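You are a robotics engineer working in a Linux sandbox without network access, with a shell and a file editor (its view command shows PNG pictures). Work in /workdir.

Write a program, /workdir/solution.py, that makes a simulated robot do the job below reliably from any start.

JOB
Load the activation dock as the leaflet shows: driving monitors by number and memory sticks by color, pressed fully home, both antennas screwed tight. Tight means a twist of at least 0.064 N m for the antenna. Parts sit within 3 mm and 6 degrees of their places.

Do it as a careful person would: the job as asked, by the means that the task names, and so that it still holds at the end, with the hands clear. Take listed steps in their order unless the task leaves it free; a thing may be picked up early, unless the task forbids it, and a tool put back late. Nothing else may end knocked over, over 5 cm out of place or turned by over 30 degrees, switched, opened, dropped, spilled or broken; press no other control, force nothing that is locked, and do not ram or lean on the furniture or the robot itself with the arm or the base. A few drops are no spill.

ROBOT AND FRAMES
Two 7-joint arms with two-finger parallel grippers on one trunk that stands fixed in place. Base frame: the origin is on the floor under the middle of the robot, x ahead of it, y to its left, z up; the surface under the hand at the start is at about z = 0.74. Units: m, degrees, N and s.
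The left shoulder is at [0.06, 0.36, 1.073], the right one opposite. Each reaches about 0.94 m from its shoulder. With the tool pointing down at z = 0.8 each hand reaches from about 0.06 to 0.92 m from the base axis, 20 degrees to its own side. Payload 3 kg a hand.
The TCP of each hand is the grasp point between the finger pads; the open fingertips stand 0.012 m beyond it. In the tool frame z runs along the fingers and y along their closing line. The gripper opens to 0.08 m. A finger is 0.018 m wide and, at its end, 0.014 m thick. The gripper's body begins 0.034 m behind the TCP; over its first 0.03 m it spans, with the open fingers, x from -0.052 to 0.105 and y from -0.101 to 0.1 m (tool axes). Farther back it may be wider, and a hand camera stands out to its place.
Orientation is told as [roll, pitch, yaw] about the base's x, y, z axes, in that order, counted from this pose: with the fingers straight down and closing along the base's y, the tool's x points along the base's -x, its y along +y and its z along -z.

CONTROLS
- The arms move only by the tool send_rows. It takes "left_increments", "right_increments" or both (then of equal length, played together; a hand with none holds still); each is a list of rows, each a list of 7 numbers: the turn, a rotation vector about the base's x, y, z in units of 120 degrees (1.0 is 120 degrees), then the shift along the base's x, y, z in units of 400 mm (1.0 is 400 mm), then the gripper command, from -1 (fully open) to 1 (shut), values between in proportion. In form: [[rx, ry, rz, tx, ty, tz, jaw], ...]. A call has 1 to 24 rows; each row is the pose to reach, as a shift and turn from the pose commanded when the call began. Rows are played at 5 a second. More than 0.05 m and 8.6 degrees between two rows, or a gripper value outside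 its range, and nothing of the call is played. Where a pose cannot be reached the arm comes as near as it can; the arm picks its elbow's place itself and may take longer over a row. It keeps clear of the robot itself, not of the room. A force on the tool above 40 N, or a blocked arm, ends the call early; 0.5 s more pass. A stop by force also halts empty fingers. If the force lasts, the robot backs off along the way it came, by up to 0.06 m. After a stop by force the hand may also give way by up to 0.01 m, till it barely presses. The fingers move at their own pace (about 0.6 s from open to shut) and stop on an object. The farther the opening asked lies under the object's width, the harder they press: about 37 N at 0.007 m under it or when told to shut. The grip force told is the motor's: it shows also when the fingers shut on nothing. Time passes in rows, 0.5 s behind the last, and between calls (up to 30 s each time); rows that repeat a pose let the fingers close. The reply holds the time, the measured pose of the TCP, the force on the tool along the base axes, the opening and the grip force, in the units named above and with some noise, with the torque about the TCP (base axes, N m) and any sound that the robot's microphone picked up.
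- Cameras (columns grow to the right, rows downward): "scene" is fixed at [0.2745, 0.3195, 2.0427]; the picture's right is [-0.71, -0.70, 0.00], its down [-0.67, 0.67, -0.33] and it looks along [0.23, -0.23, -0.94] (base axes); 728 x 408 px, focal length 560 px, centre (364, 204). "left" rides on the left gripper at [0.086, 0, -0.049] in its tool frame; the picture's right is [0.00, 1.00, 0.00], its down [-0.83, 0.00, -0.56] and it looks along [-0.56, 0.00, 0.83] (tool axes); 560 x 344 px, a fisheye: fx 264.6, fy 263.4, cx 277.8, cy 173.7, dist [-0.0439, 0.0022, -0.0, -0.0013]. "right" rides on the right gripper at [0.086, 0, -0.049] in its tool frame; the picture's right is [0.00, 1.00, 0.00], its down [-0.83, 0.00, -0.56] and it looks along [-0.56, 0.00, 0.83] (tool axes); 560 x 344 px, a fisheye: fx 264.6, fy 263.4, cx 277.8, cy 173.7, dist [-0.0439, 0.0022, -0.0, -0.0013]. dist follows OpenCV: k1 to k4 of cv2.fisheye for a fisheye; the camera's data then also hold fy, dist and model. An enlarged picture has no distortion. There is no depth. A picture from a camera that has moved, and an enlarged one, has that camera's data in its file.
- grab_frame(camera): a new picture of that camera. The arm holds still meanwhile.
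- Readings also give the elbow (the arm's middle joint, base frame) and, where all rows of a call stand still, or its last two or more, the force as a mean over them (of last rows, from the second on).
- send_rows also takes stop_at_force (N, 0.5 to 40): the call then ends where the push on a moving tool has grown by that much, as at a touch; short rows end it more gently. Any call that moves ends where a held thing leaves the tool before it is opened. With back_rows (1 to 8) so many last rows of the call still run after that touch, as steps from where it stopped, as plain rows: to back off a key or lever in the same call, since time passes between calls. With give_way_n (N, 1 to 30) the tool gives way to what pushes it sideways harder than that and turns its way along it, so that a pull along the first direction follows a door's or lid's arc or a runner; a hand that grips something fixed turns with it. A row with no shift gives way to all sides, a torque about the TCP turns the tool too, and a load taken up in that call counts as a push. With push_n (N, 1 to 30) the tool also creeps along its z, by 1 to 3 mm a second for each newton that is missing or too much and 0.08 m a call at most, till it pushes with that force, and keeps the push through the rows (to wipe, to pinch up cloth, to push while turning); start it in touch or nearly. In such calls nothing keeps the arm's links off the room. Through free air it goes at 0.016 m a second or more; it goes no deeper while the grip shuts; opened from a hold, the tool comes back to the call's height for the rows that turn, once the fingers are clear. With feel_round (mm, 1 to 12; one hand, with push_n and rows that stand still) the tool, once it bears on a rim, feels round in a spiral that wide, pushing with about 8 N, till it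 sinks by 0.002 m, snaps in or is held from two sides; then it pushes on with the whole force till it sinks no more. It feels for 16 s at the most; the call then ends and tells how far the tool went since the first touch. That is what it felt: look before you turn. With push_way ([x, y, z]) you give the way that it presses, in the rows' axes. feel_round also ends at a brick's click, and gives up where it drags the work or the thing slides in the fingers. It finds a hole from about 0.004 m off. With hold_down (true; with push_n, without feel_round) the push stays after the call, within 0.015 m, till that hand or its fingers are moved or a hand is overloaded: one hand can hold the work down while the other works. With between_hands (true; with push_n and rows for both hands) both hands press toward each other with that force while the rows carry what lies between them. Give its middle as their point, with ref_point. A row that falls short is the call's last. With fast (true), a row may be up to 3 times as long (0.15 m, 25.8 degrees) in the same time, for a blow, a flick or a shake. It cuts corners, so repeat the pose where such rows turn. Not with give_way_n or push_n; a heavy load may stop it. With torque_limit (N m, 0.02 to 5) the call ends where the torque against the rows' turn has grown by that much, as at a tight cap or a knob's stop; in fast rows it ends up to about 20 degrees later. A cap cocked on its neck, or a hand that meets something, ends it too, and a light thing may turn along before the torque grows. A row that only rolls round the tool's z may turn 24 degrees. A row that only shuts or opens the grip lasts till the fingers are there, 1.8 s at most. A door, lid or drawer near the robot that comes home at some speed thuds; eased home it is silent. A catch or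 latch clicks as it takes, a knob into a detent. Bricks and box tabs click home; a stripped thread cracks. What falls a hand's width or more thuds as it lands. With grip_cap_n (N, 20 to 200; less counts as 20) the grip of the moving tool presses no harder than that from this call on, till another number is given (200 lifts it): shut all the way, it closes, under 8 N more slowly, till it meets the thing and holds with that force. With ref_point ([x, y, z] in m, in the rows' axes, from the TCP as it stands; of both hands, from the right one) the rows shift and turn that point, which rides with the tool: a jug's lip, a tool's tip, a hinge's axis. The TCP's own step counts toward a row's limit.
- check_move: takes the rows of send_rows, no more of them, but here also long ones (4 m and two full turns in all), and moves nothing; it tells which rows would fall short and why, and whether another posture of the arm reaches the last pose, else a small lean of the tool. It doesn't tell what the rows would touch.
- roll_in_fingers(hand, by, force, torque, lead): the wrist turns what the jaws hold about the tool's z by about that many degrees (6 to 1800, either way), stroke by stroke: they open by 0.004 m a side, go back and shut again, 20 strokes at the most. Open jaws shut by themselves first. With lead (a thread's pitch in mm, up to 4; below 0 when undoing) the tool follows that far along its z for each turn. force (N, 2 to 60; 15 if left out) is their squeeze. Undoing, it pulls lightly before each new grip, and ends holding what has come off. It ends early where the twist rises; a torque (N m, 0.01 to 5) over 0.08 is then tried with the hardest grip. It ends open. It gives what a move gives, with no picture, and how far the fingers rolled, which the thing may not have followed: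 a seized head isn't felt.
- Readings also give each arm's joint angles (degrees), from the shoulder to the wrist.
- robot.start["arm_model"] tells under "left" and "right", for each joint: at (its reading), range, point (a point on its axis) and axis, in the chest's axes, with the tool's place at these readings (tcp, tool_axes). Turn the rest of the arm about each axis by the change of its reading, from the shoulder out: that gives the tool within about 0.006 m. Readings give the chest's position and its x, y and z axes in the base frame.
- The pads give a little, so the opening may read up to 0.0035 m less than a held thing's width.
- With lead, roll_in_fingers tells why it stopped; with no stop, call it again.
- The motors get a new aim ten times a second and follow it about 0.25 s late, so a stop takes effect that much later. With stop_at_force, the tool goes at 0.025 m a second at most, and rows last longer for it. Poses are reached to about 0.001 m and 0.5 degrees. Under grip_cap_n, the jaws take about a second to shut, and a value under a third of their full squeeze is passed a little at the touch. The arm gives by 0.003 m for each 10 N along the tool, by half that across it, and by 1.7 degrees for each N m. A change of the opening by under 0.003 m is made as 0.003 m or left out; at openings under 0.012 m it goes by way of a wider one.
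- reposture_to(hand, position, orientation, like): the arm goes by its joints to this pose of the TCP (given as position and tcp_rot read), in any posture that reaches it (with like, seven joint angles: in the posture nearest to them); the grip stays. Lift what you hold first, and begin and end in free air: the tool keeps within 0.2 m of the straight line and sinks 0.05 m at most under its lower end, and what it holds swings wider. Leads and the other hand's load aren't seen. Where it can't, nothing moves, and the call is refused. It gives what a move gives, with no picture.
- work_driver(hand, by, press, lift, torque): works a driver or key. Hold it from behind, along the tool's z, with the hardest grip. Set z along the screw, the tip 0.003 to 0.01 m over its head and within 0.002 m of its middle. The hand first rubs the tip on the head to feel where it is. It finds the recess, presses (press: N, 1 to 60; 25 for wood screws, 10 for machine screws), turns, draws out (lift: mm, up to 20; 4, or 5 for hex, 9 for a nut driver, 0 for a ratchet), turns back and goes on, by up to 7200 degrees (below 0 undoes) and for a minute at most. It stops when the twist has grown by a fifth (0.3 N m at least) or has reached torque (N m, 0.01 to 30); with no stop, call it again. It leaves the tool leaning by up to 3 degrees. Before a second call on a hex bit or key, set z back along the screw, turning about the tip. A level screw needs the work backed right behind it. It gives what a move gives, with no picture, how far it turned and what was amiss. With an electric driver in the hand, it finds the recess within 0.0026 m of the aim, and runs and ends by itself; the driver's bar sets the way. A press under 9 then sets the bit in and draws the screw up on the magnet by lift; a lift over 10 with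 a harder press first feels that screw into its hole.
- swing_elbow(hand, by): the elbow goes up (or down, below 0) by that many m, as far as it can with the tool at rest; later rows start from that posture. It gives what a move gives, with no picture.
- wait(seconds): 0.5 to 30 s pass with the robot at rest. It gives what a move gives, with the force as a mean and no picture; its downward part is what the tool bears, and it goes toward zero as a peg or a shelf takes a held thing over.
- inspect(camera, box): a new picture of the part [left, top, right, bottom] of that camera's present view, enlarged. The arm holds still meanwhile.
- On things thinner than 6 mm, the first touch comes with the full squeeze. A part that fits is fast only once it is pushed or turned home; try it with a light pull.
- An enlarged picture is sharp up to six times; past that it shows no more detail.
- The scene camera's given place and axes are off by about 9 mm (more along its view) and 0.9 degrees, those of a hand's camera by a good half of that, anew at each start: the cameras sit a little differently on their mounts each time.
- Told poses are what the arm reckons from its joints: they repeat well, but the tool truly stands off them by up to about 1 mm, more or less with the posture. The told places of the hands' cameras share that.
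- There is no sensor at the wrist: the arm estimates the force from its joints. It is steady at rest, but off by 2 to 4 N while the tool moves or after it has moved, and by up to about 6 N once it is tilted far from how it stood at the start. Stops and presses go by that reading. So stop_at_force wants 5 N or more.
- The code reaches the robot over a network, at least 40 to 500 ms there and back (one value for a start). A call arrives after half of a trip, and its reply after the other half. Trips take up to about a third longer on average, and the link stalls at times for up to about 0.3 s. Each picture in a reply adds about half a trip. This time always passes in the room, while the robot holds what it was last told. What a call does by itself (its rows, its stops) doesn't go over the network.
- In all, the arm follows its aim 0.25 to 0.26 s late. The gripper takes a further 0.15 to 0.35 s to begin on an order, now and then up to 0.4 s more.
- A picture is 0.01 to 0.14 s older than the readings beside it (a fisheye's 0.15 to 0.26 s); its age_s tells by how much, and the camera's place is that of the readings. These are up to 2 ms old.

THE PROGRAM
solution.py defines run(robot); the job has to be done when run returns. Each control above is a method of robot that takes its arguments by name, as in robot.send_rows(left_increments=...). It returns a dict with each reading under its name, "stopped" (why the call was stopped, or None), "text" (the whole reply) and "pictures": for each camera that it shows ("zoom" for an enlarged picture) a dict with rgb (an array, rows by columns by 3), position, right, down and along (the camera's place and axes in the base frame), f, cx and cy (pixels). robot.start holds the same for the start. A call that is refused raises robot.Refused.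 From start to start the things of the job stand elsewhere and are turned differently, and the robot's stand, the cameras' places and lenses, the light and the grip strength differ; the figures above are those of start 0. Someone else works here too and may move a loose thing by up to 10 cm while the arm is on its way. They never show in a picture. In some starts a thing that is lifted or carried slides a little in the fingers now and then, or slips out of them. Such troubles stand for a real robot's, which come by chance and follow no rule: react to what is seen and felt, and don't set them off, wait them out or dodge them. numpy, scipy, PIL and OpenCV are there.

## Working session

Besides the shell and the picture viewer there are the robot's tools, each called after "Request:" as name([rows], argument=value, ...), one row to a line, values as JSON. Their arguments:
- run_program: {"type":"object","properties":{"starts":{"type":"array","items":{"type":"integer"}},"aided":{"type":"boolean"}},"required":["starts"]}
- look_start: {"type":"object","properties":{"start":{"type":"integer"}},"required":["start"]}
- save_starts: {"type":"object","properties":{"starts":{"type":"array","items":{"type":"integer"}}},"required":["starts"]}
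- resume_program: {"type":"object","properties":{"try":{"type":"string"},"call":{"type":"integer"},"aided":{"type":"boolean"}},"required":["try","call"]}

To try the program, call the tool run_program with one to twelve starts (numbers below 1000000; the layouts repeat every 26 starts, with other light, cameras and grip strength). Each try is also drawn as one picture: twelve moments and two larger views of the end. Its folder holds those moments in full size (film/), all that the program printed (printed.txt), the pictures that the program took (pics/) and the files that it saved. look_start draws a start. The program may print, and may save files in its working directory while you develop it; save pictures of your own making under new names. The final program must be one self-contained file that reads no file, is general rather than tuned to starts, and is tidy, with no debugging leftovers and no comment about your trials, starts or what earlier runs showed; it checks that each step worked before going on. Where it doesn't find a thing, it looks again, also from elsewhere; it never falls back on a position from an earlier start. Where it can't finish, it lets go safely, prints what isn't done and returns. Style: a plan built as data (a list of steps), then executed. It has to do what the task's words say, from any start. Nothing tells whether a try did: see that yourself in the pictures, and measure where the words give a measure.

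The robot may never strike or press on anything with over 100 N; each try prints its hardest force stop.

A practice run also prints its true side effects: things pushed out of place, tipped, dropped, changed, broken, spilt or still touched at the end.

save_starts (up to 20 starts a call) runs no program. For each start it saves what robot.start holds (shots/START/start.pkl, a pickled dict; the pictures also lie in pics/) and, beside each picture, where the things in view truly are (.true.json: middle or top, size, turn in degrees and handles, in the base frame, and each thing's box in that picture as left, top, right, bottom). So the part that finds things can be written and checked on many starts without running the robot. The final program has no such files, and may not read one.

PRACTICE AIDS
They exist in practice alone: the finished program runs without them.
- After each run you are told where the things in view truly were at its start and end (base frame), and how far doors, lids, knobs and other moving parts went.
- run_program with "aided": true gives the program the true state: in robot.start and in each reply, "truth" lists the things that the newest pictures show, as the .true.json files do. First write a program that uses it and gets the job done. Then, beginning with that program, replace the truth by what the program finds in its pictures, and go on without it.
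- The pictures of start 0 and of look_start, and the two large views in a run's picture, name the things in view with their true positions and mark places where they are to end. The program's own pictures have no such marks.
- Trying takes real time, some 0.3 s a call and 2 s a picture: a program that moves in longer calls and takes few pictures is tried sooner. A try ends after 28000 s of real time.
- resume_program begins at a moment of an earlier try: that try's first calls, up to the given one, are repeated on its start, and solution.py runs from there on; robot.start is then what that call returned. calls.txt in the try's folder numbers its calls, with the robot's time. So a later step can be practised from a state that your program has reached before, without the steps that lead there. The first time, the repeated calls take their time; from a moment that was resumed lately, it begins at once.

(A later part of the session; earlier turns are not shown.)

View /workdir/v/a.png

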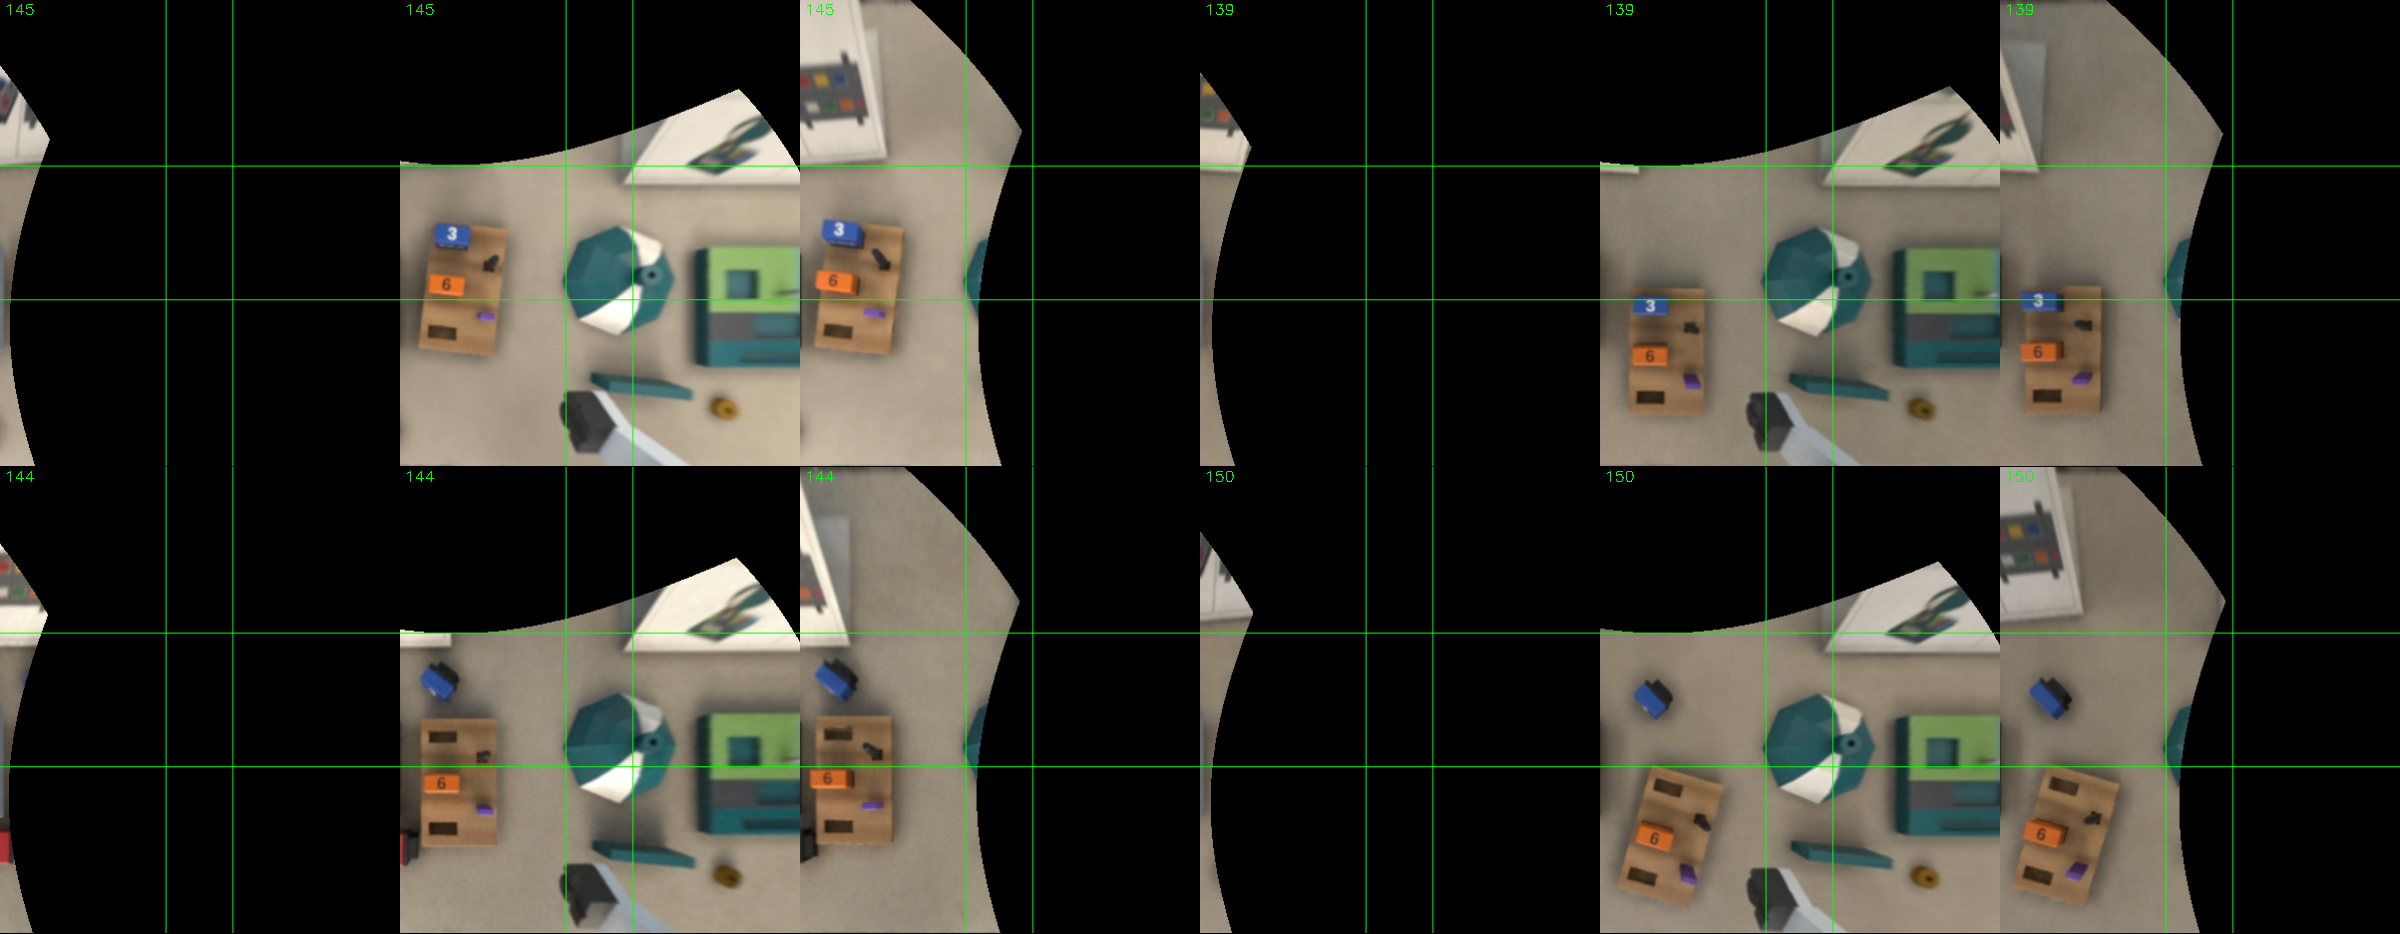

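```bash
cd /workdir; cat src/d_arm.py
```

```text
# ---------------------------------------------------------------- the arms

DOWN = np.diag([-1.0, 1.0, -1.0])
OPEN = 0.080
TOUCH = 7.0
GIVE = np.array([0.2, 0.2, 0.38]) * MM      # how far the arm gives for each newton
PUSHES = (15, 22, 30, 30, 36, 37)           # N, one after the other until a plug snaps home
SEATING = 22                                # N
ROW_SHIFT, ROW_TURN, MOST_ROWS = 0.046, 8.2, 24
UPPER_ARM, FOREARM, WRIST_OFFSET, HAND_LENGTH = 0.327, 0.393, 0.088, 0.207
UPPER_ARM_KINK, FOREARM_KINK = 14.6, 12.1
STRAIGHT = UPPER_ARM_KINK + FOREARM_KINK     # the elbow's reading when the arm is stretched


def tool_pose(position, yaw=0.0, pitch=0.0, roll=0.0):
    """A tool pose; a pitch above 0 raises the camera's side."""
    rotation = Rotation.from_euler("xyz", (roll, pitch, yaw), degrees=True).as_matrix()
    return pose(position, rotation @ DOWN)


def tool_angles(tool):
    """Yaw, pitch and roll."""
    return Rotation.from_matrix(tool[:3, :3] @ DOWN).as_euler("xyz", degrees=True)[::-1]


def tilt(tools):
    """How far the fingers point from straight down."""
    return np.degrees(np.arccos(np.clip(-tools[..., 2, 2], -1, 1)))


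class Chain:
    """An arm's seven joints (radians), for foreseeing where a move takes them."""

    def __init__(self, model, chest):
        self.zero, self.ranges = np.radians(model["at"]), np.radians(model["range"])
        self.points, self.axes = chest + np.array(model["point"]), unit(np.array(model["axis"]))
        self.tool = pose(chest + np.array(model["tcp"]),
                         Rotation.from_matrix(np.transpose(model["tool_axes"])).as_matrix())

    def forward(self, joints):
        """The tool's pose, and how it moves with each joint."""
        frame, points, axes = np.eye(4), [], []
        rotations = Rotation.from_rotvec(self.axes * (joints - self.zero)[:, None]).as_matrix()
        for point, axis, rotation in zip(self.points, self.axes, rotations):
            points.append(apply(frame, point))
            axes.append(frame[:3, :3] @ axis)
            frame = frame @ pose(point - rotation @ point, rotation)
        tool = frame @ self.tool
        return tool, np.c_[np.cross(axes, tool[:3, 3] - points), axes].T

    def step(self, joints, target, free=np.ones(7)):
        """The least turn of the free joints towards a pose."""
        tool, jacobian = self.forward(joints)
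        jacobian = jacobian * free
        step = jacobian.T @ np.linalg.solve(jacobian @ jacobian.T + 1e-4 * np.eye(6),
                                            difference(target, tool))
        return step * min(1, 0.5 / (np.abs(step).max() + 1e-9))

    def room(self, joints):
        """Degrees to the nearest joint limit, or to a stretched elbow."""
        return np.degrees(min(*(joints - self.ranges[:, 0]), *(self.ranges[:, 1] - joints),
                              joints[3] - np.radians(STRAIGHT + 8)))


class Arm:
    """One arm with its gripper and camera."""

    def __init__(self, robot, side, readings):
        self.robot, self.side, self.readings = robot, side, readings
        self.sign = 1 if side == "left" else -1
        self.chain = Chain(robot.start["arm_model"][side], robot.start["chest position"])
        self.shoulder = self.chain.points[0]
        self.lens = robot.start["pictures"][side]
        self.white, self.mount, self.shift = 180.0, np.eye(4), np.zeros(3)
        self.opening, self.stuck, self.snapped = OPEN, False, False

    def call(self, control, **arguments):
        try:
            reply = getattr(self.robot, control)(**arguments)
        except self.robot.Refused as refusal:
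            raise Refusal(f"{control} was refused: {refusal}") from refusal
        self.readings.update(reply)
        return reply

    def reading(self, name):
        return np.array(self.readings[f"{self.side}_{name}"], float)

    @property
    def tool(self):
        return tool_pose(self.reading("position") + self.shift, *self.reading("tcp_rot")[::-1])

    @property
    def joints(self):
        return np.radians(self.reading("joint angles"))

    @property
    def width(self):
        return float(self.reading("width"))

    @property
    def force(self):
        return self.reading("ft_force")

    @property
    def holding(self):
        return self.reading("grasp_force") > 8 and self.width > 4 * MM

    # -- reach

    def posture(self, tools):
        """For poses reached with the elbow up: the wrist's place and its three joint angles.

        The last angle is counted from the middle of its range.
        """
        way = tools[..., :3, 2]
        flange = tools[..., :3, 3] - HAND_LENGTH * way - self.shoulder
        offset = unit(flange * (1, 1, 0))
        for _ in range(4):
            span = flange - WRIST_OFFSET * offset
            length = np.linalg.norm(span, axis=-1, keepdims=True)
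            lean = np.arccos(np.clip((length ** 2 + FOREARM ** 2 - UPPER_ARM ** 2)
                                     / (2 * length * FOREARM), -1, 1)) + np.radians(FOREARM_KINK)
            hinge = unit(np.cross(Z, span))
            forearm = np.cos(lean) * unit(span) + np.sin(lean) * np.cross(hinge, unit(span))
            wrist_hinge = unit(np.cross(forearm, way))
            branch = np.where(dot(wrist_hinge, hinge) < -0.7, -1, 1)
            wrist_hinge = wrist_hinge * branch
            offset = np.cross(way, wrist_hinge)
        roll = np.arctan2(dot(np.cross(hinge, wrist_hinge), forearm), dot(wrist_hinge, hinge))
        bend = np.arccos(np.clip(dot(forearm, way), -1, 1)) * branch
        twist = np.arctan2(dot(-offset, tools[..., :3, 1]), dot(-offset, tools[..., :3, 0]))
        roll, bend, twist = np.degrees([roll, bend, twist])[..., 0]
        return span, roll, bend, wrapped(twist + 45 * self.sign)

    def strain(self, tools):
        """0 for a comfortable pose, 1 and more for one that is out of reach."""
        span, roll, bend, twist = self.posture(tools)
        stretch = np.linalg.norm(span, axis=-1)
        strains = [(stretch - 0.66) / 0.052, (0.30 - stretch) / 0.05, (np.abs(roll) - 100) / 50,
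                   (25 - bend) / 40, (np.abs(twist) - 125) / 30]
        return np.maximum(0, np.max(strains, axis=0))

    def within_reach(self, tool):
        """The pose, drawn towards the shoulder as far as need be."""
        inward = unit((self.shoulder - tool[:3, 3]) * (1, 1, 0))
        while np.linalg.norm(self.posture(tool)[0]) > 0.69:
            tool = shifted(tool, 0.01 * inward)
        return tool

    def elbow_up(self, tool):
        """The joints that reach a pose with the elbow straight up; None if there are none."""
        span, roll, bend, twist = self.posture(tool)
        stretch = np.linalg.norm(span)
        lean, fold = np.degrees(np.arccos(np.clip(
            [(UPPER_ARM ** 2 + stretch ** 2 - FOREARM ** 2) / (2 * UPPER_ARM * stretch),
             (stretch ** 2 - UPPER_ARM ** 2 - FOREARM ** 2) / (2 * UPPER_ARM * FOREARM)], -1, 1)))
        joints = np.radians([-self.sign * heading(span), angle_between(span, Z) - lean - UPPER_ARM_KINK, 0,
                             fold + STRAIGHT, -self.sign * roll, bend, self.sign * twist - 45])
        for _ in range(5):
            joints = joints + self.chain.step(joints, tool, free=np.arange(7) != 2)
        reached = gap(self.chain.forward(joints)[0], tool)[0] < 3 * MM
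        return joints if reached and self.chain.room(joints) > 0 else None

    def reaches(self, *tools):
        """Whether the arm can stand at each of the poses and a little above it."""
        return all(self.strain(tool) == 0 or self.elbow_up(shifted(tool, lift * Z)) is not None
                   for tool in tools for lift in (0, 0.04))

    def drift(self, waypoints):
        """How far (degrees) rows would leave the arm from its elbow-up posture; inf if it sticks."""
        joints = self.joints
        for waypoint in waypoints:
            step = self.chain.step(joints, waypoint)
            joints = joints + step
            if self.chain.room(joints) < 4 or np.abs(step).max() > 0.3:
                return np.inf
        wanted = self.elbow_up(waypoints[-1])
        return np.inf if wanted is None else np.degrees(np.abs(joints - wanted).max())

    # -- moving

    def follow(self, waypoints, **options):
        """Plays waypoints; returns why the robot stopped early, if it did."""
        jaw = float(np.clip(1 - 2 * self.opening / OPEN, -1, 1))
        for first in range(0, len(waypoints), MOST_ROWS):
            origin = waypoints[first - 1] if first else self.tool
            steps = (difference(point, origin) for point in waypoints[first:first + MOST_ROWS])
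            rows = [[*map(float, np.degrees(step[3:]) / 120), *map(float, step[:3] / 0.4), jaw]
                    for step in steps]
            reply = self.call("send_rows", **{f"{self.side}_increments": rows}, **options)
            self.stuck |= "out of reach" in reply["text"]
            self.snapped |= "snap" in reply["text"]
            if "left the tool" in (reply["stopped"] or ""):
                raise Lost(f"a part slipped out of the {self.side} hand")
            if reply["stopped"]:
                return reply["stopped"]
        return None

    def reposture(self, tool, joints):
        """Goes to a pose by the joints."""
        reply = self.call("reposture_to", hand=self.side, position=(tool[:3, 3] - self.shift).tolist(),
                          orientation=tool_angles(tool)[::-1].tolist(), like=np.degrees(joints).tolist())
        self.stuck = False
        if reply["stopped"]:
            raise Lost(f"the {self.side} arm stopped ({reply['stopped']})")

    def line(self, start, end, pace=1.0):
        """Waypoints along a straight line; the hand turns the way round that its wrist allows."""
        first, last = tool_angles(start), tool_angles(end)
        swing = self.posture(end)[3] - self.posture(start)[3]
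        last[0] = first[0] + swing + wrapped(last[0] - first[0] - swing)
        shift = end[:3, 3] - start[:3, 3]
        count = int(np.ceil(max(np.linalg.norm(shift) / (ROW_SHIFT * pace),
                                np.linalg.norm(last - first) / ROW_TURN, 1e-6)))
        return [tool_pose(start[:3, 3] + share * shift, *(first + share * (last - first)))
                for share in np.arange(1, count + 1) / count]

    def path(self, *stops, pace=1.0):
        return [point for leg in zip(stops, stops[1:]) for point in self.line(*leg, pace)]

    def move(self, *stops, pace=1.0):
        """Goes through the poses in straight lines and comes to rest."""
        stopped = self.follow(self.path(self.tool, *stops, pace=pace) + [stops[-1]] * 2)
        if not stopped and 3 * MM < gap(self.tool, stops[-1])[0] < 20 * MM:
            stopped = self.follow(self.line(self.tool, stops[-1], pace) + [stops[-1]] * 2)
        if stopped:
            raise Lost(f"the {self.side} arm stopped ({stopped})")
        distance, angle = gap(self.tool, stops[-1])
        if distance > 8 * MM or angle > 3:
            self.stuck = True
            raise OutOfReach(f"the {self.side} arm fell short by {distance / MM:.0f} mm "
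                             f"and {angle:.0f} degrees")

    def settle(self, target):
        """Takes out what is left of the way to a pose."""
        for _ in range(3):
            distance, angle = gap(self.tool, target)
            if distance < 0.4 * MM and angle < 0.4:
                return
            self.follow(self.line(self.tool, target))

    def lower(self, target):
        """Goes down to a pose unless it touches something first; returns the height that is left."""
        stopped = self.follow(self.line(self.tool, target, 0.5), stop_at_force=TOUCH)
        if stopped and "force" not in stopped:
            raise Trouble(f"the {self.side} arm stopped ({stopped})")
        return self.tool[2, 3] - target[2, 3]

    def press(self, force, rest, **options):
        """Pushes straight down, giving way to any side load."""
        load = self.force - rest
        aside = np.clip(load * (1, 1, 0), -10, 10) * GIVE * (load[2] > TOUCH)
        if force <= 30:
            self.follow([shifted(self.tool, aside)] * 10, push_n=force, push_way=[0, 0, -1], **options)
        else:
            self.follow([shifted(self.tool, aside - min(force - self.force[2], 9) * GIVE * Z)] * 5)

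    def push_home(self, rest):
        """Pushes harder and harder until the plug is heard to snap home, and then seats it fully."""
        for force in PUSHES:
            if not self.snapped:
                self.press(force, rest)
        self.press(SEATING, rest)

    def ease(self, rest):
        """Backs off until the force on the tool is about that of rest."""
        for _ in range(4):
            if np.abs(self.force - rest).max() < 4:
                return
            self.follow([shifted(self.tool, (self.force - rest) * GIVE)])

    def set_opening(self, opening, **options):
        self.opening = opening
        self.follow([self.tool], **options)

    # -- looking

    def snap(self):
        """The camera's whole view."""
        return self.view_of(self.call("grab_frame", camera=self.side)["pictures"][self.side])

    def zoom(self, points):
        """An enlarged view that takes in the points."""
        camera = self.tool @ CAMERA @ self.mount
        pixels = project(self.lens, apply(inverse(camera), points))
        size = np.array(self.lens["rgb"].shape[1::-1])
        half = np.maximum(np.ptp(pixels, axis=0) / 2, 40)
        middle = np.clip((pixels.min(axis=0) + pixels.max(axis=0)) / 2, 40, size - 40)
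        box = np.r_[np.maximum(middle - half, 0), np.minimum(middle + half, size)]
        reply = self.call("inspect", camera=self.side, box=[int(round(edge)) for edge in box])
        return self.view_of(reply["pictures"]["zoom"])

    def view_of(self, picture):
        view = View(picture, self.width, self.reading("position"))
        view.adjust(self.white, self.mount, self.shift)
        return view
```

```bash
cd /workdir; cat src/e_plan.py
```

```text
# ---------------------------------------------------------------- clearance

def surface_of(pieces, spacing):
    return np.vstack([points for piece in pieces for points in (piece.extremes, piece.surface(spacing))])


HAND_POINTS = np.vstack([surface_of([*PALM, CAMERA_HOUSING], 9 * MM), surface_of([WRIST], 25 * MM)])
FINGER_POINTS = surface_of(FINGER, 5.5 * MM)


def finger_points(opening):
    """Points on both fingers, for one opening or for an array of them."""
    one = FINGER_POINTS + np.multiply.outer(opening, Y / 2)[..., None, :]
    return np.concatenate([one, one * (1, -1, 1)], axis=-2)


def carried(frames, points):
    """The points, given in each of the frames, in the base frame."""
    frames = np.float32(frames)
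    return np.float32(points) @ frames[:, :3, :3].transpose(0, 2, 1) + frames[:, None, :3, 3]


class Relief:
    """The heights of all known things over the table, a millimetre a cell."""

    CORNER, CELLS = (0.2, -0.8), (1100, 1500)

    def __init__(self, bodies):
        heights = np.full(self.CELLS, TABLE, np.float32)
        for frame, pieces in bodies:
            for piece in pieces:
                (x0, x1), (y0, y1) = ((cells.min(), cells.max() + 1)
                                      for cells in self.cells(apply(frame, piece.extremes)))
                spots = np.mgrid[x0:x1, y0:y1].reshape(2, -1).T * MM + self.CORNER
                sky = np.r_[spots.mean(axis=0), 100.0]
                at = piece.crossing(apply(inverse(frame), sky),
                                    apply(inverse(frame), np.c_[spots, np.full(len(spots), TABLE)]))
                top = (sky[2] + at * (TABLE - sky[2])).reshape(x1 - x0, y1 - y0)
                heights[x0:x1, y0:y1] = np.maximum(heights[x0:x1, y0:y1], top)
        self.maps = {0: heights}

    def cells(self, points):
        return tuple(np.int32(np.clip((points[..., axis] - corner) / MM + 0.5, 0, cells - 1))
                     for axis, (corner, cells) in enumerate(zip(self.CORNER, self.CELLS)))

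    def under(self, points, margin):
        """The greatest height within a margin (mm) of each point."""
        if margin not in self.maps:
            disc = cv2.getStructuringElement(cv2.MORPH_ELLIPSE, (2 * abs(margin) + 1,) * 2)
            self.maps[margin] = (cv2.dilate if margin > 0 else cv2.erode)(self.maps[0], disc)
        return self.maps[margin][self.cells(points)]

    def headroom(self, points, margin):
        """How far each set of points could sink before it meets something."""
        return (points[..., 2] - self.under(points, margin)).min(axis=-1)

    def crowding(self, tools, widths):
        """A cost for how tight it is for a hand at each pose, and how far it may open there."""
        costs, openings = np.full(len(tools), np.inf), widths.copy()
        todo = np.arange(len(tools))
        for play, margin, cost in ((7, 5, 0.0), (5, 3, 0.3), (3, 2, 1.0), (2, 1, 2.0), (2, -2, 6.0)):
            openings[todo] = widths[todo] + 2 * play * MM
            free = self.headroom(carried(tools[todo], finger_points(openings[todo])), margin) > 1.8 * MM
            costs[todo[free]], todo = cost, todo[~free]
        todo = np.flatnonzero(np.isfinite(costs))
        for margin, cost in ((11, 0.5), (6, 1.0), (3, np.inf)):
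            todo = todo[self.headroom(carried(tools[todo], HAND_POINTS), margin) < margin * MM]
            costs[todo] += cost
        return costs, openings


# ---------------------------------------------------------------- choosing grasps

PAD = np.array([(x, 0, z) for x in np.linspace(-8, 8, 7) for z in np.linspace(-6, 11, 7)]) * MM
MOST_TILT = 66


@dataclass
class Transfer:
    """One way to take a part and set it down."""

    cost: float
    arm: Arm
    pick: np.ndarray     # the tool's pose where it takes the part
    grip: np.ndarray     # the part's pose in the tool
    goal: np.ndarray     # the part's pose where it is set down
    width: float = 0.0   # 0 where the part is only dragged, under the tips of the shut fingers
    opening: float = 0.0

    @property
    def place(self):
        return self.goal @ inverse(self.grip)


def spun(frame, step):
    return [frame @ pose(rotation=turn(Z, angle)) for angle in range(0, 360, step)]


def grasps(part, frame):
    """All ways to take a part with level jaws: tool poses, grips, widths, spans and drawbacks."""
    frames, upright = [frame], frame[2, 2] > 0.95
    if part.round:
        frame = frame @ pose(rotation=turn(Z, heading(frame[2, :2])))
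        frames = spun(frame, 20)[:9] if abs(frame[2, 2]) > 0.95 else [frame]
    low, high = np.array(part.core) * MM
    floor = max(TABLE, apply(frame, part.corners)[:, 2].min() - 0.5 * MM) + 1.9 * MM
    found = []
    for frame, (axis, width, drawback) in itertools.product(frames, part.grips):
        closing = frame[:3, :3] @ axis
        level = unit(closing * (1, 1, 0))
        slant = angle_between(closing, level)
        if slant > 36:
            continue
        settled = turned(frame, np.cross(closing, level), slant)
        span = max(width, 2 * np.abs((apply(frame, part.corners) - frame[:3, 3]) @ level).max())
        across = np.eye(3)[axis == 0]
        middle = across.T @ across @ (low + high) / 2
        spots = middle + np.array(list(itertools.product(range(-15, 16, 3), repeat=2))) @ across * MM
        for half_turn, pitch in itertools.product((-90, 90), range(-64, 65, 8 if upright else 4)):
            tools = np.tile(tool_pose((0, 0, 0), heading(level) + half_turn, pitch), (len(spots), 1, 1))
            tools[:, :3, 3] = apply(settled, spots)
            sunk = np.maximum(0, floor - carried(tools, FINGER[0].extremes)[..., 2].min(axis=1))
            tools[:, 2, 3] += sunk
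            grips = np.linalg.inv(tools) @ settled
            pads = carried(inverse(settled) @ tools, PAD)
            touch = (((pads >= low) & (pads <= high)) | (axis != 0)).all(axis=-1)
            hold = touch.mean(axis=1) / min(1, np.abs(across @ (high - low)).min() / 0.018)
            contact = (pads * touch[..., None]).sum(axis=1) / np.maximum(touch.sum(axis=1), 1)[:, None]
            flaws = (drawback + slant / 15 + 2 * np.maximum(0, 1 - hold)
                     + np.linalg.norm((contact - middle) * (1, 1, 0.4) * (axis == 0), axis=1) / 0.012)
            clear_of_palm = carried(grips, part.corners)[..., 2].min(axis=1) > -0.030
            sound = (hold > 0.2) & (sunk < 3 * MM) & clear_of_palm
            found += [(tools[i], grips[i], width, span, flaws[i]) for i in np.flatnonzero(sound)]
    return [np.array(column) for column in zip(*found)]


def effort(arm, tools):
    """A cost for leaning and straining; endless where the arm cannot go."""
    strain, lean = arm.strain(tools), tilt(tools)
    return np.where((strain < 0.9) & (lean <= MOST_TILT), 2.5 * strain + lean / 50, np.inf)


def transfers(part, frame, goals, arms, relief):
    """The best ways to bring a part from a pose to one of the (pose, cost) goals, best first."""
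    options = grasps(part, frame)
    if not options or not goals:
        return []
    picks, grips, widths, spans, flaws = options
    targets, holds = np.array([goal for goal, _ in goals]), np.linalg.inv(grips)
    pairs = [np.empty((0, 4))]
    for number, arm in enumerate(arms):
        start = flaws + effort(arm, picks)
        for index, (goal, cost) in enumerate(goals):
            ups = goal[2, :3] @ holds[:, :3, :3]
            able = np.flatnonzero(np.isfinite(start) & (np.abs(ups[:, 1]) < 0.1) & (ups[:, 2] < -0.4))
            costs = cost + start[able] + effort(arm, goal @ holds[able])
            pairs.append(np.c_[costs, np.tile((number, index), (len(able), 1)), able][np.isfinite(costs)])
    pairs = np.vstack(pairs)
    costs, (arm_of, goal_of, grasp_of) = pairs[:, 0], pairs[:, 1:].astype(int).T
    room, openings = np.full(len(picks), np.inf), spans.copy()
    used = np.unique(grasp_of)
    room[used], openings[used] = relief.crowding(picks[used], spans[used])
    costs += room[grasp_of]
    order = np.argsort(costs)[:min(np.isfinite(costs).sum(), 8000)]
    best = {}
    for batch in np.split(order, range(200, len(order), 200)):
        cheapest = min((transfer.cost for transfer in best.values()), default=np.inf)
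        if not len(batch) or costs[batch[0]] > cheapest + 0.4:
            break
        places = targets[goal_of[batch]] @ holds[grasp_of[batch]]
        costs[batch] += relief.crowding(places, widths[grasp_of[batch]])[0]
        for pair in batch[np.argsort(costs[batch])]:
            arm, goal, i = arms[arm_of[pair]], targets[goal_of[pair]], grasp_of[pair]
            kind = (arm.side, goal_of[pair], widths[i], round(heading(picks[i, :3, 1]) / 60))
            better = costs[pair] < (best[kind].cost if kind in best else np.inf)
            if better and arm.reaches(picks[i], goal @ holds[i]):
                best[kind] = Transfer(costs[pair], arm, picks[i], grips[i], goal, widths[i], openings[i])
    for transfer in best.values():
        twists = transfer.arm.posture(np.array([transfer.pick, transfer.place]))[3]
        transfer.cost += np.ptp(twists) / 500
    return sorted(best.values(), key=lambda transfer: transfer.cost)


def clutter(spots, relief, radius):
    """The share of a ring round each spot (radius in mm) on which something rises above the spot."""
    ring = np.array([turn(Z, angle) @ X * (radius - 11) * MM for angle in range(0, 360, 12)] + [0 * X])
    return (relief.under(spots[:, None] + ring, 11) > spots[:, 2:] + MM).mean(axis=1)


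def remoteness(spots):
    return np.maximum(0, spots[:, 0] - 0.68) * 8


def free_spots(dock, relief, near, count):
    """Places on the table with room all round, as (point, cost), the roomiest and nearest first."""
    spots = plane_grid(dock @ pose((0, -0.03, -DOCK_HEIGHT)), 0.26, 0.16, 0.02).reshape(-1, 3)
    costs = np.linalg.norm(spots - near, axis=1) * 3 + remoteness(spots)
    for radius, cost in ((38, np.inf), (52, 1.0), (70, 0.5), (95, 0.3)):
        costs[clutter(spots, relief, radius) > 0] += cost
    chosen = []
    while len(chosen) < count and np.isfinite(costs.min()):
        best = costs.argmin()
        chosen.append((spots[best] * (1, 1, 0) + TABLE * Z, costs[best]))
        costs[np.linalg.norm(spots - spots[best], axis=1) < 0.05] = np.inf
    return chosen


def resting(part, spots, attitude):
    """Goals that have the part rest in an attitude at the spots, turned every way."""
    height = -(part.corners @ attitude.T)[:, 2].min()
    return [(pose(spot + height * Z, turn(Z, yaw) @ attitude), cost)
            for spot, cost in spots for yaw in range(0, 360, 30)]


def onward(part, frame, arms, relief, spots):
    """Transfers to the part's place; for a monitor that is not upright, to stand it on the table."""
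    if part.number and frame[2, 2] < 0.9:
        return transfers(part, frame, resting(part, spots, np.eye(3)), arms, relief)
    homes = [part.home] if part.number else spun(part.home, 20 if part.round else 180)
    return transfers(part, frame, [(goal, 0) for goal in homes], arms, relief)


def detours(part, frame, arms, relief, spots):
    """Transfers that only move the part to where it can be taken better."""
    goals = [goal for attitude in part.rests for goal in resting(part, spots, attitude)]
    found = []
    while len(found) < 8 and (batch := transfers(part, frame, goals, arms, relief)[:8]):
        for goal in np.unique([transfer.goal for transfer in batch], axis=0):
            goals = [other for other in goals if not np.array_equal(other[0], goal)]
            for following in onward(part, goal, arms, relief, spots)[:1]:
                found += [replace(transfer, cost=transfer.cost + following.cost)
                          for transfer in batch if np.array_equal(transfer.goal, goal)]
    return found


def carries(part, frame, arms, relief, spots):
    """Transfers from a pose: onward, else by a detour, else just to where there is more room."""
    found = onward(part, frame, arms, relief, spots)
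    if not found or found[0].cost > 9:
        found += detours(part, frame, arms, relief, spots)
    if not found:
        elsewhere = [(spot, cost + 10) for spot, cost in spots if np.linalg.norm(spot - frame[:3, 3]) > 0.04]
        same_way_up = squared(frame, part.round, 90)[:3, :3]
        found = transfers(part, frame, resting(part, elsewhere, same_way_up), arms, relief)
    return found


def touches(part):
    """Tool poses in which the tips of the shut fingers rest on the top of a part."""
    surface = apply(part.pose, surface_of(part.shape, 2 * MM))
    top = surface[surface[:, 2] > surface[:, 2].max() - 1.5 * MM]
    angles = itertools.product(range(-180, 180, 15), range(-48, 49, 8), (0, -15, 15, -30, 30))
    tools = np.array([tool_pose((0, 0, 0), *turns) for turns in angles])
    tips = carried(tools, np.vstack([FINGER[0].extremes * (1, side, 1) for side in (-1, 1)]))
    lowest = tips[..., 2] < tips[..., 2].min(axis=1, keepdims=True) + MM
    tools[:, :3, 3] = top.mean(axis=0) - (tips * lowest[..., None]).sum(axis=1) / lowest.sum(axis=1)[:, None]
    return tools


def best_touch(tools, shifts, arms, relief):
    """The cost, arm and tool pose that suit best for moving the shut fingers through the shifts."""
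    costs = np.tile(np.abs(tools[:, 2, 1]) * 2, (len(arms), 1))
    for shift in shifts:
        able = np.flatnonzero(np.isfinite(costs).any(axis=0))
        moved = pose(shift) @ tools[able]
        tightness, _ = relief.crowding(moved, np.zeros(len(able)))
        costs[:, able] += [(effort(arm, moved) + tightness) / len(shifts) for arm in arms]
    for number, index in zip(*np.unravel_index(np.argsort(costs, axis=None)[:20], costs.shape)):
        ends = [shifted(tools[index], shift) for shift in (shifts[0], shifts[-1])]
        if np.isfinite(costs[number, index]) and arms[number].reaches(*ends):
            return costs[number, index], arms[number], tools[index]
    return np.inf, None, None


def drags(part, arms, relief, spots):
    """Transfers that draw a part out of a place where it cannot be gripped."""
    surface, tools = apply(part.pose, surface_of(part.shape, 3 * MM)), touches(part)
    base = np.r_[part.centre[:2], surface[:, 2].min()]
    jam = min(0, relief.headroom(surface, -2))
    options = []
    for way in (turn(Z, heading(part.pose[:2, np.abs(part.pose[2, :3]).argmin()]) + angle) @ X
                for angle in range(0, 360, 10)):
        shifts = np.arange(0, 0.121, 0.01)[:, None] * way
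        free = np.cumprod(relief.headroom(surface + shifts[:, None], -2) > jam - 2 * MM).sum()
        ends = base + shifts[:free]
        costs = (remoteness(ends) + np.arange(free) / 15 + np.linalg.norm(ends - spots[0][0], axis=1) * 2
                 + sum(2 * clutter(ends, relief, radius) for radius in (30, 45, 65, 95)))
        if free > 3:
            count = 3 + costs[2:-1].argmin()
            options.append((costs[count - 1], shifts[:count]))
    found = []
    for cost, shifts in sorted(options, key=lambda option: option[0]):
        strain, arm, tool = best_touch(tools, shifts[::2], arms, relief)
        if arm:
            goal = shifted(part.pose, shifts[-1])
            following = min([t.cost for t in carries(part, goal, arms, relief, spots)], default=30)
            found.append(Transfer(cost + strain + following, arm, tool, inverse(tool) @ part.pose, goal))
            if following < 30 or len(found) > 4:
                break
    return found


def routes(part, arms, relief, dock):
    """The transfers worth trying next for a part, best first."""
    spots = free_spots(dock, relief, (part.centre + part.home[:3, 3]) / 2, 3)
    found = carries(part, part.pose, arms, relief, spots) or drags(part, arms, relief, spots)
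    return sorted(found, key=lambda transfer: transfer.cost)


def put_aside(part, transfer, relief, dock, choice):
    """The transfer changed to end on a free piece of the table: a monitor upright, others laid over."""
    arm, grip = transfer.arm, transfer.grip
    spots = free_spots(dock, relief, arm.tool[:3, 3], 3 + choice)[choice:]
    options = list(itertools.product(spots, range(-180, 180, 20), range(-40, 65, 4)))
    if not options:
        raise Trouble(f"there is no room to set the {part.name} down")
    tools = np.array([tool_pose(spot, yaw, pitch) for (spot, _), yaw, pitch in options])
    lowest = np.vstack([apply(grip, part.corners), FINGER[0].extremes + 3 * MM * Z])
    tools[:, 2, 3] += TABLE - carried(tools, lowest)[..., 2].min(axis=1)
    lean = np.degrees(np.arccos(np.clip((tools @ grip)[:, 2, 2], -1, 1)))
    tip = np.minimum(lean, np.abs(90 - lean) + 15) / 6 if part.number else np.abs(90 - lean) / 25
    costs = (np.array([cost for (_, cost), _, _ in options]) + tip + effort(arm, tools)
             + np.abs(arm.posture(tools)[3] - arm.posture(arm.tool)[3]) / 200
             + relief.crowding(tools, np.full(len(tools), transfer.width))[0])
    if not np.isfinite(costs.min()):
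        raise Trouble(f"there is no room to set the {part.name} down")
    return replace(transfer, goal=tools[costs.argmin()] @ grip)
```

```bash
cd /workdir; cat src/f_bench.py
```

```text
# ---------------------------------------------------------------- keeping track of the table

PARK = (0.42, 0.5, 1.02)
CLEAR_HEIGHT = 0.88      # a hand this high is clear of all parts

# The left hand's stations for a survey (the right's are mirrored): place from the dock, yaw, pitch.
STATIONS = (((-0.12, 0.24, 0.20), 0, 15), ((-0.09, 0.11, 0.15), 0, 0),
            ((-0.05, 0.04, 0.20), -90, 5), ((-0.02, 0.02, 0.18), -180, 32),
            ((-0.06, 0.24, 0.20), -180, 30), ((-0.05, 0.27, 0.20), -90, 10))
# Each new survey looks from elsewhere: a shift and a turn of all stations.
VARIATIONS = (((0, 0, 0), 0), ((-0.04, 0.02, 0.01), 15),
              ((0.02, -0.02, 0.04), -15), ((-0.07, 0.05, 0.03), 30))


class Bench:
    """What is known of the table, and the moves and looks that keep it up to date."""

    def __init__(self, robot, parts):
        readings = dict(robot.start)
        self.arms = [Arm(robot, side, readings) for side in ("left", "right")]
        self.robot, self.parts, self.readings = robot, parts, readings
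        self.dock, self.fixtures, self.active = None, {}, None
        self.done, self.surveys, self.reliefs = set(), 0, {}

    def bodies(self, without=None):
        return [*self.fixtures.values(), *((part.pose, part.shape) for part in self.parts
                                           if part is not without and part.pose is not None)]

    def relief(self, without=None):
        bodies = [(self.dock, NEIGHBOUR_SHAPE)] + self.bodies(without)
        key = np.array([frame for frame, _ in bodies]).tobytes()
        if key not in self.reliefs:
            self.reliefs = {**dict(list(self.reliefs.items())[-2:]), key: Relief(bodies)}
        return self.reliefs[key]

    # -- getting about

    def park(self, arm):
        rest = tool_pose(np.array(PARK) * (1, arm.sign, 1))
        if self.fixtures:
            self.travel(arm, rest, least=0.93)
        else:
            arm.move(raised(arm.tool, 0.95), rest)
        self.active = None

    def clear_hands(self):
        if self.active:
            self.park(self.active)

    def use(self, arm):
        """Only one hand at a time is over the table."""
        if self.active is not arm:
            self.clear_hands()
        self.active = arm

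    def travel(self, arm, goal, load=None, least=0.0, slack=30):
        """Goes up, across and down to a pose. A load is (part, grip).

        Where straight rows would leave the arm over `slack` degrees from its elbow-up posture, it hops.
        """
        self.use(arm)
        relief = self.relief(load and load[0])
        points = np.vstack([HAND_POINTS, finger_points(max(arm.width, arm.opening))])
        if load:
            points = np.vstack([points, apply(load[1], surface_of(load[0].shape, 6 * MM))])

        def headroom(tools):
            return relief.headroom(carried(np.array(tools), points), 11) - (14 * MM if load else 0)

        if not (self.glide(arm, goal, headroom, least, slack) or self.hop(arm, goal, headroom)
                or self.glide(arm, goal, headroom, least, 180)):
            raise OutOfReach(f"the {arm.side} arm finds no way there")

    @staticmethod
    def glide(arm, goal, headroom, least, slack):
        """Goes to the pose by straight rows, no higher than need be; returns whether it could."""
        line = arm.line(arm.tool, goal, pace=0.3)
        middle = line[len(line) // 2]
        bypass = arm.within_reach(tool_pose(middle[:3, 3], tool_angles(middle)[0]))
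        for stops in ([arm.tool, goal], [arm.tool, bypass, goal]):
            path = np.array([stops[0], *arm.path(*stops, pace=0.25)])
            height = max(least, (path[:, 2, 3] - headroom(path)).max() + 14 * MM)
            stops = [raised(stop, height) for stop in stops]
            if not arm.stuck and arm.drift(arm.path(arm.tool, *stops, goal, pace=0.4)) < slack:
                try:
                    arm.move(stops[0], *stops, stops[-1], goal)
                    return True
                except OutOfReach:
                    break
        return False

    @staticmethod
    def hop(arm, goal, headroom):
        """Rises, goes by the joints into the elbow-up posture and comes down; returns whether it could."""
        upright = tool_pose(goal[:3, 3], tool_angles(goal)[0])
        for height, aim in itertools.product((0.9, 0.95, 1.0, 1.06), (goal, upright)):
            if arm.tool[2, 3] < height - 0.01:
                arm.follow(arm.path(arm.tool, raised(arm.tool, CLEAR_HEIGHT),
                                    arm.within_reach(raised(arm.tool, height))))
            over = arm.within_reach(raised(aim, height))
            joints = arm.elbow_up(over)
            if joints is None:
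                continue
            swing = [arm.chain.forward(between)[0] for between in np.linspace(arm.joints, joints, 30)]
            if headroom(swing).min() < 0.04:
                continue
            try:
                arm.reposture(over, joints)
            except Refusal:
                continue
            descent = headroom([over, *arm.line(over, goal, pace=0.25)])
            clear = descent.min() > min(14 * MM, descent[-1] - MM)
            arm.move(*([goal] if clear else [raised(goal, height), goal]))
            return True
        arm.stuck = False
        return False

    # -- surveying

    def tour(self, arm, calibrating=False):
        """Takes wide views from all stations; also close views of the dock and the pads."""
        self.use(arm)
        wide, close = [], []
        aside, swing = VARIATIONS[self.surveys % len(VARIATIONS)]
        for index, (offset, yaw, pitch) in enumerate(STATIONS):
            place = self.dock[:3, 3] + np.add(offset, aside) * (1, arm.sign, 1)
            station = arm.within_reach(tool_pose(place, (yaw + swing) * arm.sign, pitch))
            if self.fixtures:
                self.travel(arm, station, least=0.92)
            else:
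                arm.move(station)
            if index == 0:
                arm.set_opening(OPEN)
            wide.append(arm.snap())
            if calibrating and index == 1:
                close.append(arm.zoom(apply(arm.tool, cube(3 * MM * Z, (0.014, 0.052, 0.013)))))
            if calibrating and index in (1, 2, 3):
                close.append(arm.zoom(apply(self.dock, cube(0, (0.17, 0.08, 0)))))
        return wide, close

    def set_camera(self, arm):
        """Tours until the arm's camera is set; returns the wide views and the dock as it sees it."""
        for _ in VARIATIONS:
            wide, (pads, *close) = self.tour(arm, calibrating=True)
            try:
                dock, arm.mount, arm.white = calibrate(close, pads)
                return wide, dock
            except Trouble as trouble:
                print(trouble)
                self.surveys += 1
        raise Trouble(f"the {arm.side} camera cannot be used")

    def calibrate(self):
        """Finds the dock and sets both hand cameras by it; returns the wide views taken."""
        for arm in self.arms:
            self.park(arm)
        scene = View(self.robot.grab_frame(camera="scene")["pictures"]["scene"])
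        try:
            self.dock = spot_dock([scene])[0]
        except Trouble:
            self.arms[0].move(tool_pose((0.55, 0.15, 1.05)))
            self.active = self.arms[0]
            self.dock = spot_dock([self.arms[0].snap()])[0]
        views = []
        for arm in self.arms:
            wide, dock = self.set_camera(arm)
            if not views:
                self.dock = flat_pose(*dock[:2, 3], TABLE + DOCK_HEIGHT, heading(dock[:3, 0]))
            arm.shift = self.dock[:3, 3] - dock[:3, 3]
            for view in wide:
                view.adjust(arm.white, arm.mount, arm.shift)
            views += wide
        return views

    def locate(self, views, part):
        """The pose of a part anywhere on the table; None if it is not to be seen."""
        bodies, found, best = self.bodies(), None, 0.3
        relief = Relief(bodies)
        for landmark, place in ((landmark, place) for landmark in part.landmarks
                                for place in likely_places(views, self.dock, landmark, bodies, 6)):
            showing = [view for view in views if view.shows(place)]
            frame, agreement = search(showing, place, part, landmark, bodies)
            afloat = relief.headroom(apply(frame, surface_of(part.shape, 5 * MM)), 5) > 9 * MM
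            mistaken = landmark is not part.shape[0] and frame[2, 2] > -0.5
            if agreement > best and not (afloat or mistaken or is_buried(frame, part, bodies)):
                found, best = frame, agreement + 0.15
            if best > 0.6:
                break
        return found

    def survey(self, views=None):
        """Finds the holders, and all parts that are not where they were last seen."""
        if views is None:
            arms = sorted(self.arms, key=lambda arm: arm is not self.active)
            views = [view for arm in arms for view in self.tour(arm)[0]]
        self.surveys += 1
        seen = {"dock": (self.dock, DOCK_SHAPE + DOCK_PRINT),
                "leaflet": (spot_leaflet(views, self.dock), LEAFLET_SHAPE),
                "left holder": (spot_holder(views, self.dock, 1), HOLDER_SHAPE),
                "right holder": (spot_holder(views, self.dock, -1), HOLDER_SHAPE)}
        self.fixtures.update((name, body) for name, body in seen.items() if body[0] is not None)
        missing = {part: part.pose for part in self.parts
                   if part not in self.done and not is_still_there(views, part, self.bodies(part))}
        for part in missing:
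            part.pose = None
        for part in missing:
            part.pose = self.locate(views, part)
        for part, last_seen in missing.items():
            part.pose = last_seen if part.pose is None else part.pose
        twins = [part for part in missing if part.round and part.pose is not None]
        for part, frame in zip(twins, sorted((twin.pose for twin in twins), key=lambda f: -f[1, 3])):
            part.pose = frame

    def take_stock(self):
        """Sets the cameras, finds all things and works out where each part belongs."""
        self.survey(self.calibrate())
        while self.surveys < 3 and (len(self.fixtures) < 4 or any(p.pose is None for p in self.parts)):
            self.survey()
        for part in self.parts:
            part.home = self.dock @ pose(np.array(part.slot) * MM)

    # -- looking closely

    def vantage(self, arm, part):
        """A pose for a close look at a part, from another side than earlier looks; and its cost."""
        tools, costs = [], []
        for yaw, pitch, distance in itertools.product(range(-180, 180, 20), (-12, 0, 15, 28),
                                                      (0.135, 0.165, 0.2, 0.25)):
            tool = tool_pose((0, 0, 0), yaw, pitch)
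            camera = tool @ CAMERA
            tools.append(shifted(tool, part.centre - camera[:3, 3] - distance * camera[:3, 2]))
            costs.append(8 * distance)
        tools = np.array(tools)
        eyes = (tools @ CAMERA)[:, :3, 3]
        costs += 3 * arm.strain(tools) + np.where(arm.strain(tools) < 0.7, 0, np.inf)
        costs += np.abs(arm.posture(tools)[3] - arm.posture(arm.tool)[3]) / 400
        hand = np.vstack([HAND_POINTS, finger_points(OPEN)])
        costs[self.relief().headroom(carried(tools, hand), 11) < 25 * MM] = np.inf
        for index, eye in enumerate(part.eyes):
            partner = index == len(part.eyes) - 1 and len(part.eyes) % 2
            apart = angle_between(eyes - part.centre, eye - part.centre)
            costs += np.maximum(0, 50 - apart) / 8 if partner else np.maximum(0, 25 - apart) / 50
        bodies, outline = self.bodies(part), apply(part.pose, surface_of(part.shape[:1], 10 * MM))
        order = np.argsort(costs)[:30]
        costs = costs[order] + [4 * hidden(eyes[i], outline, bodies).mean() for i in order]
        return tools[order[costs.argmin()]], costs.min()

    def examine(self, part):
        """Measures a part's pose from two close views, and reads an upright monitor's number."""
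        if part.pose is None:
            raise Lost(f"the {part.name} was not found")
        part.eyes = part.eyes[:len(part.eyes) // 2 * 2]
        arm = min(self.arms, key=lambda arm: self.vantage(arm, part)[1] + 0.7 * (arm is not self.active))
        views = []
        for _ in range(2):
            tool, cost = self.vantage(arm, part)
            if not np.isfinite(cost):
                raise Lost(f"the {part.name} is out of reach")
            self.travel(arm, tool)
            if arm.opening < OPEN:
                arm.set_opening(OPEN)
            views.append(arm.zoom(cube(part.centre, 0.038)))
            part.eyes += (views[-1].eye,)
        bodies = self.bodies(part)
        frame, agreement = refine(views, part.pose, part, bodies)
        if agreement < 0.65:
            other = refine(views, search(views, part.centre, part, part.shape[0], bodies)[0], part, bodies)
            frame, agreement = max((frame, agreement), other, key=lambda found: found[1])
        if agreement < 0.42 or is_buried(frame, part, bodies):
            raise Lost(f"the {part.name} is not where it was")
        part.pose = frame
        if part.number and frame[2, 2] > 0.9:
            number, part.pose = read_number(views, frame)
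            if number != part.number:
                raise Trouble(f"the number on {part.name} could not be read")
        elif not part.number and not part.round:
            part.pose = plug_end(views, frame, part, bodies)
        return agreement
```

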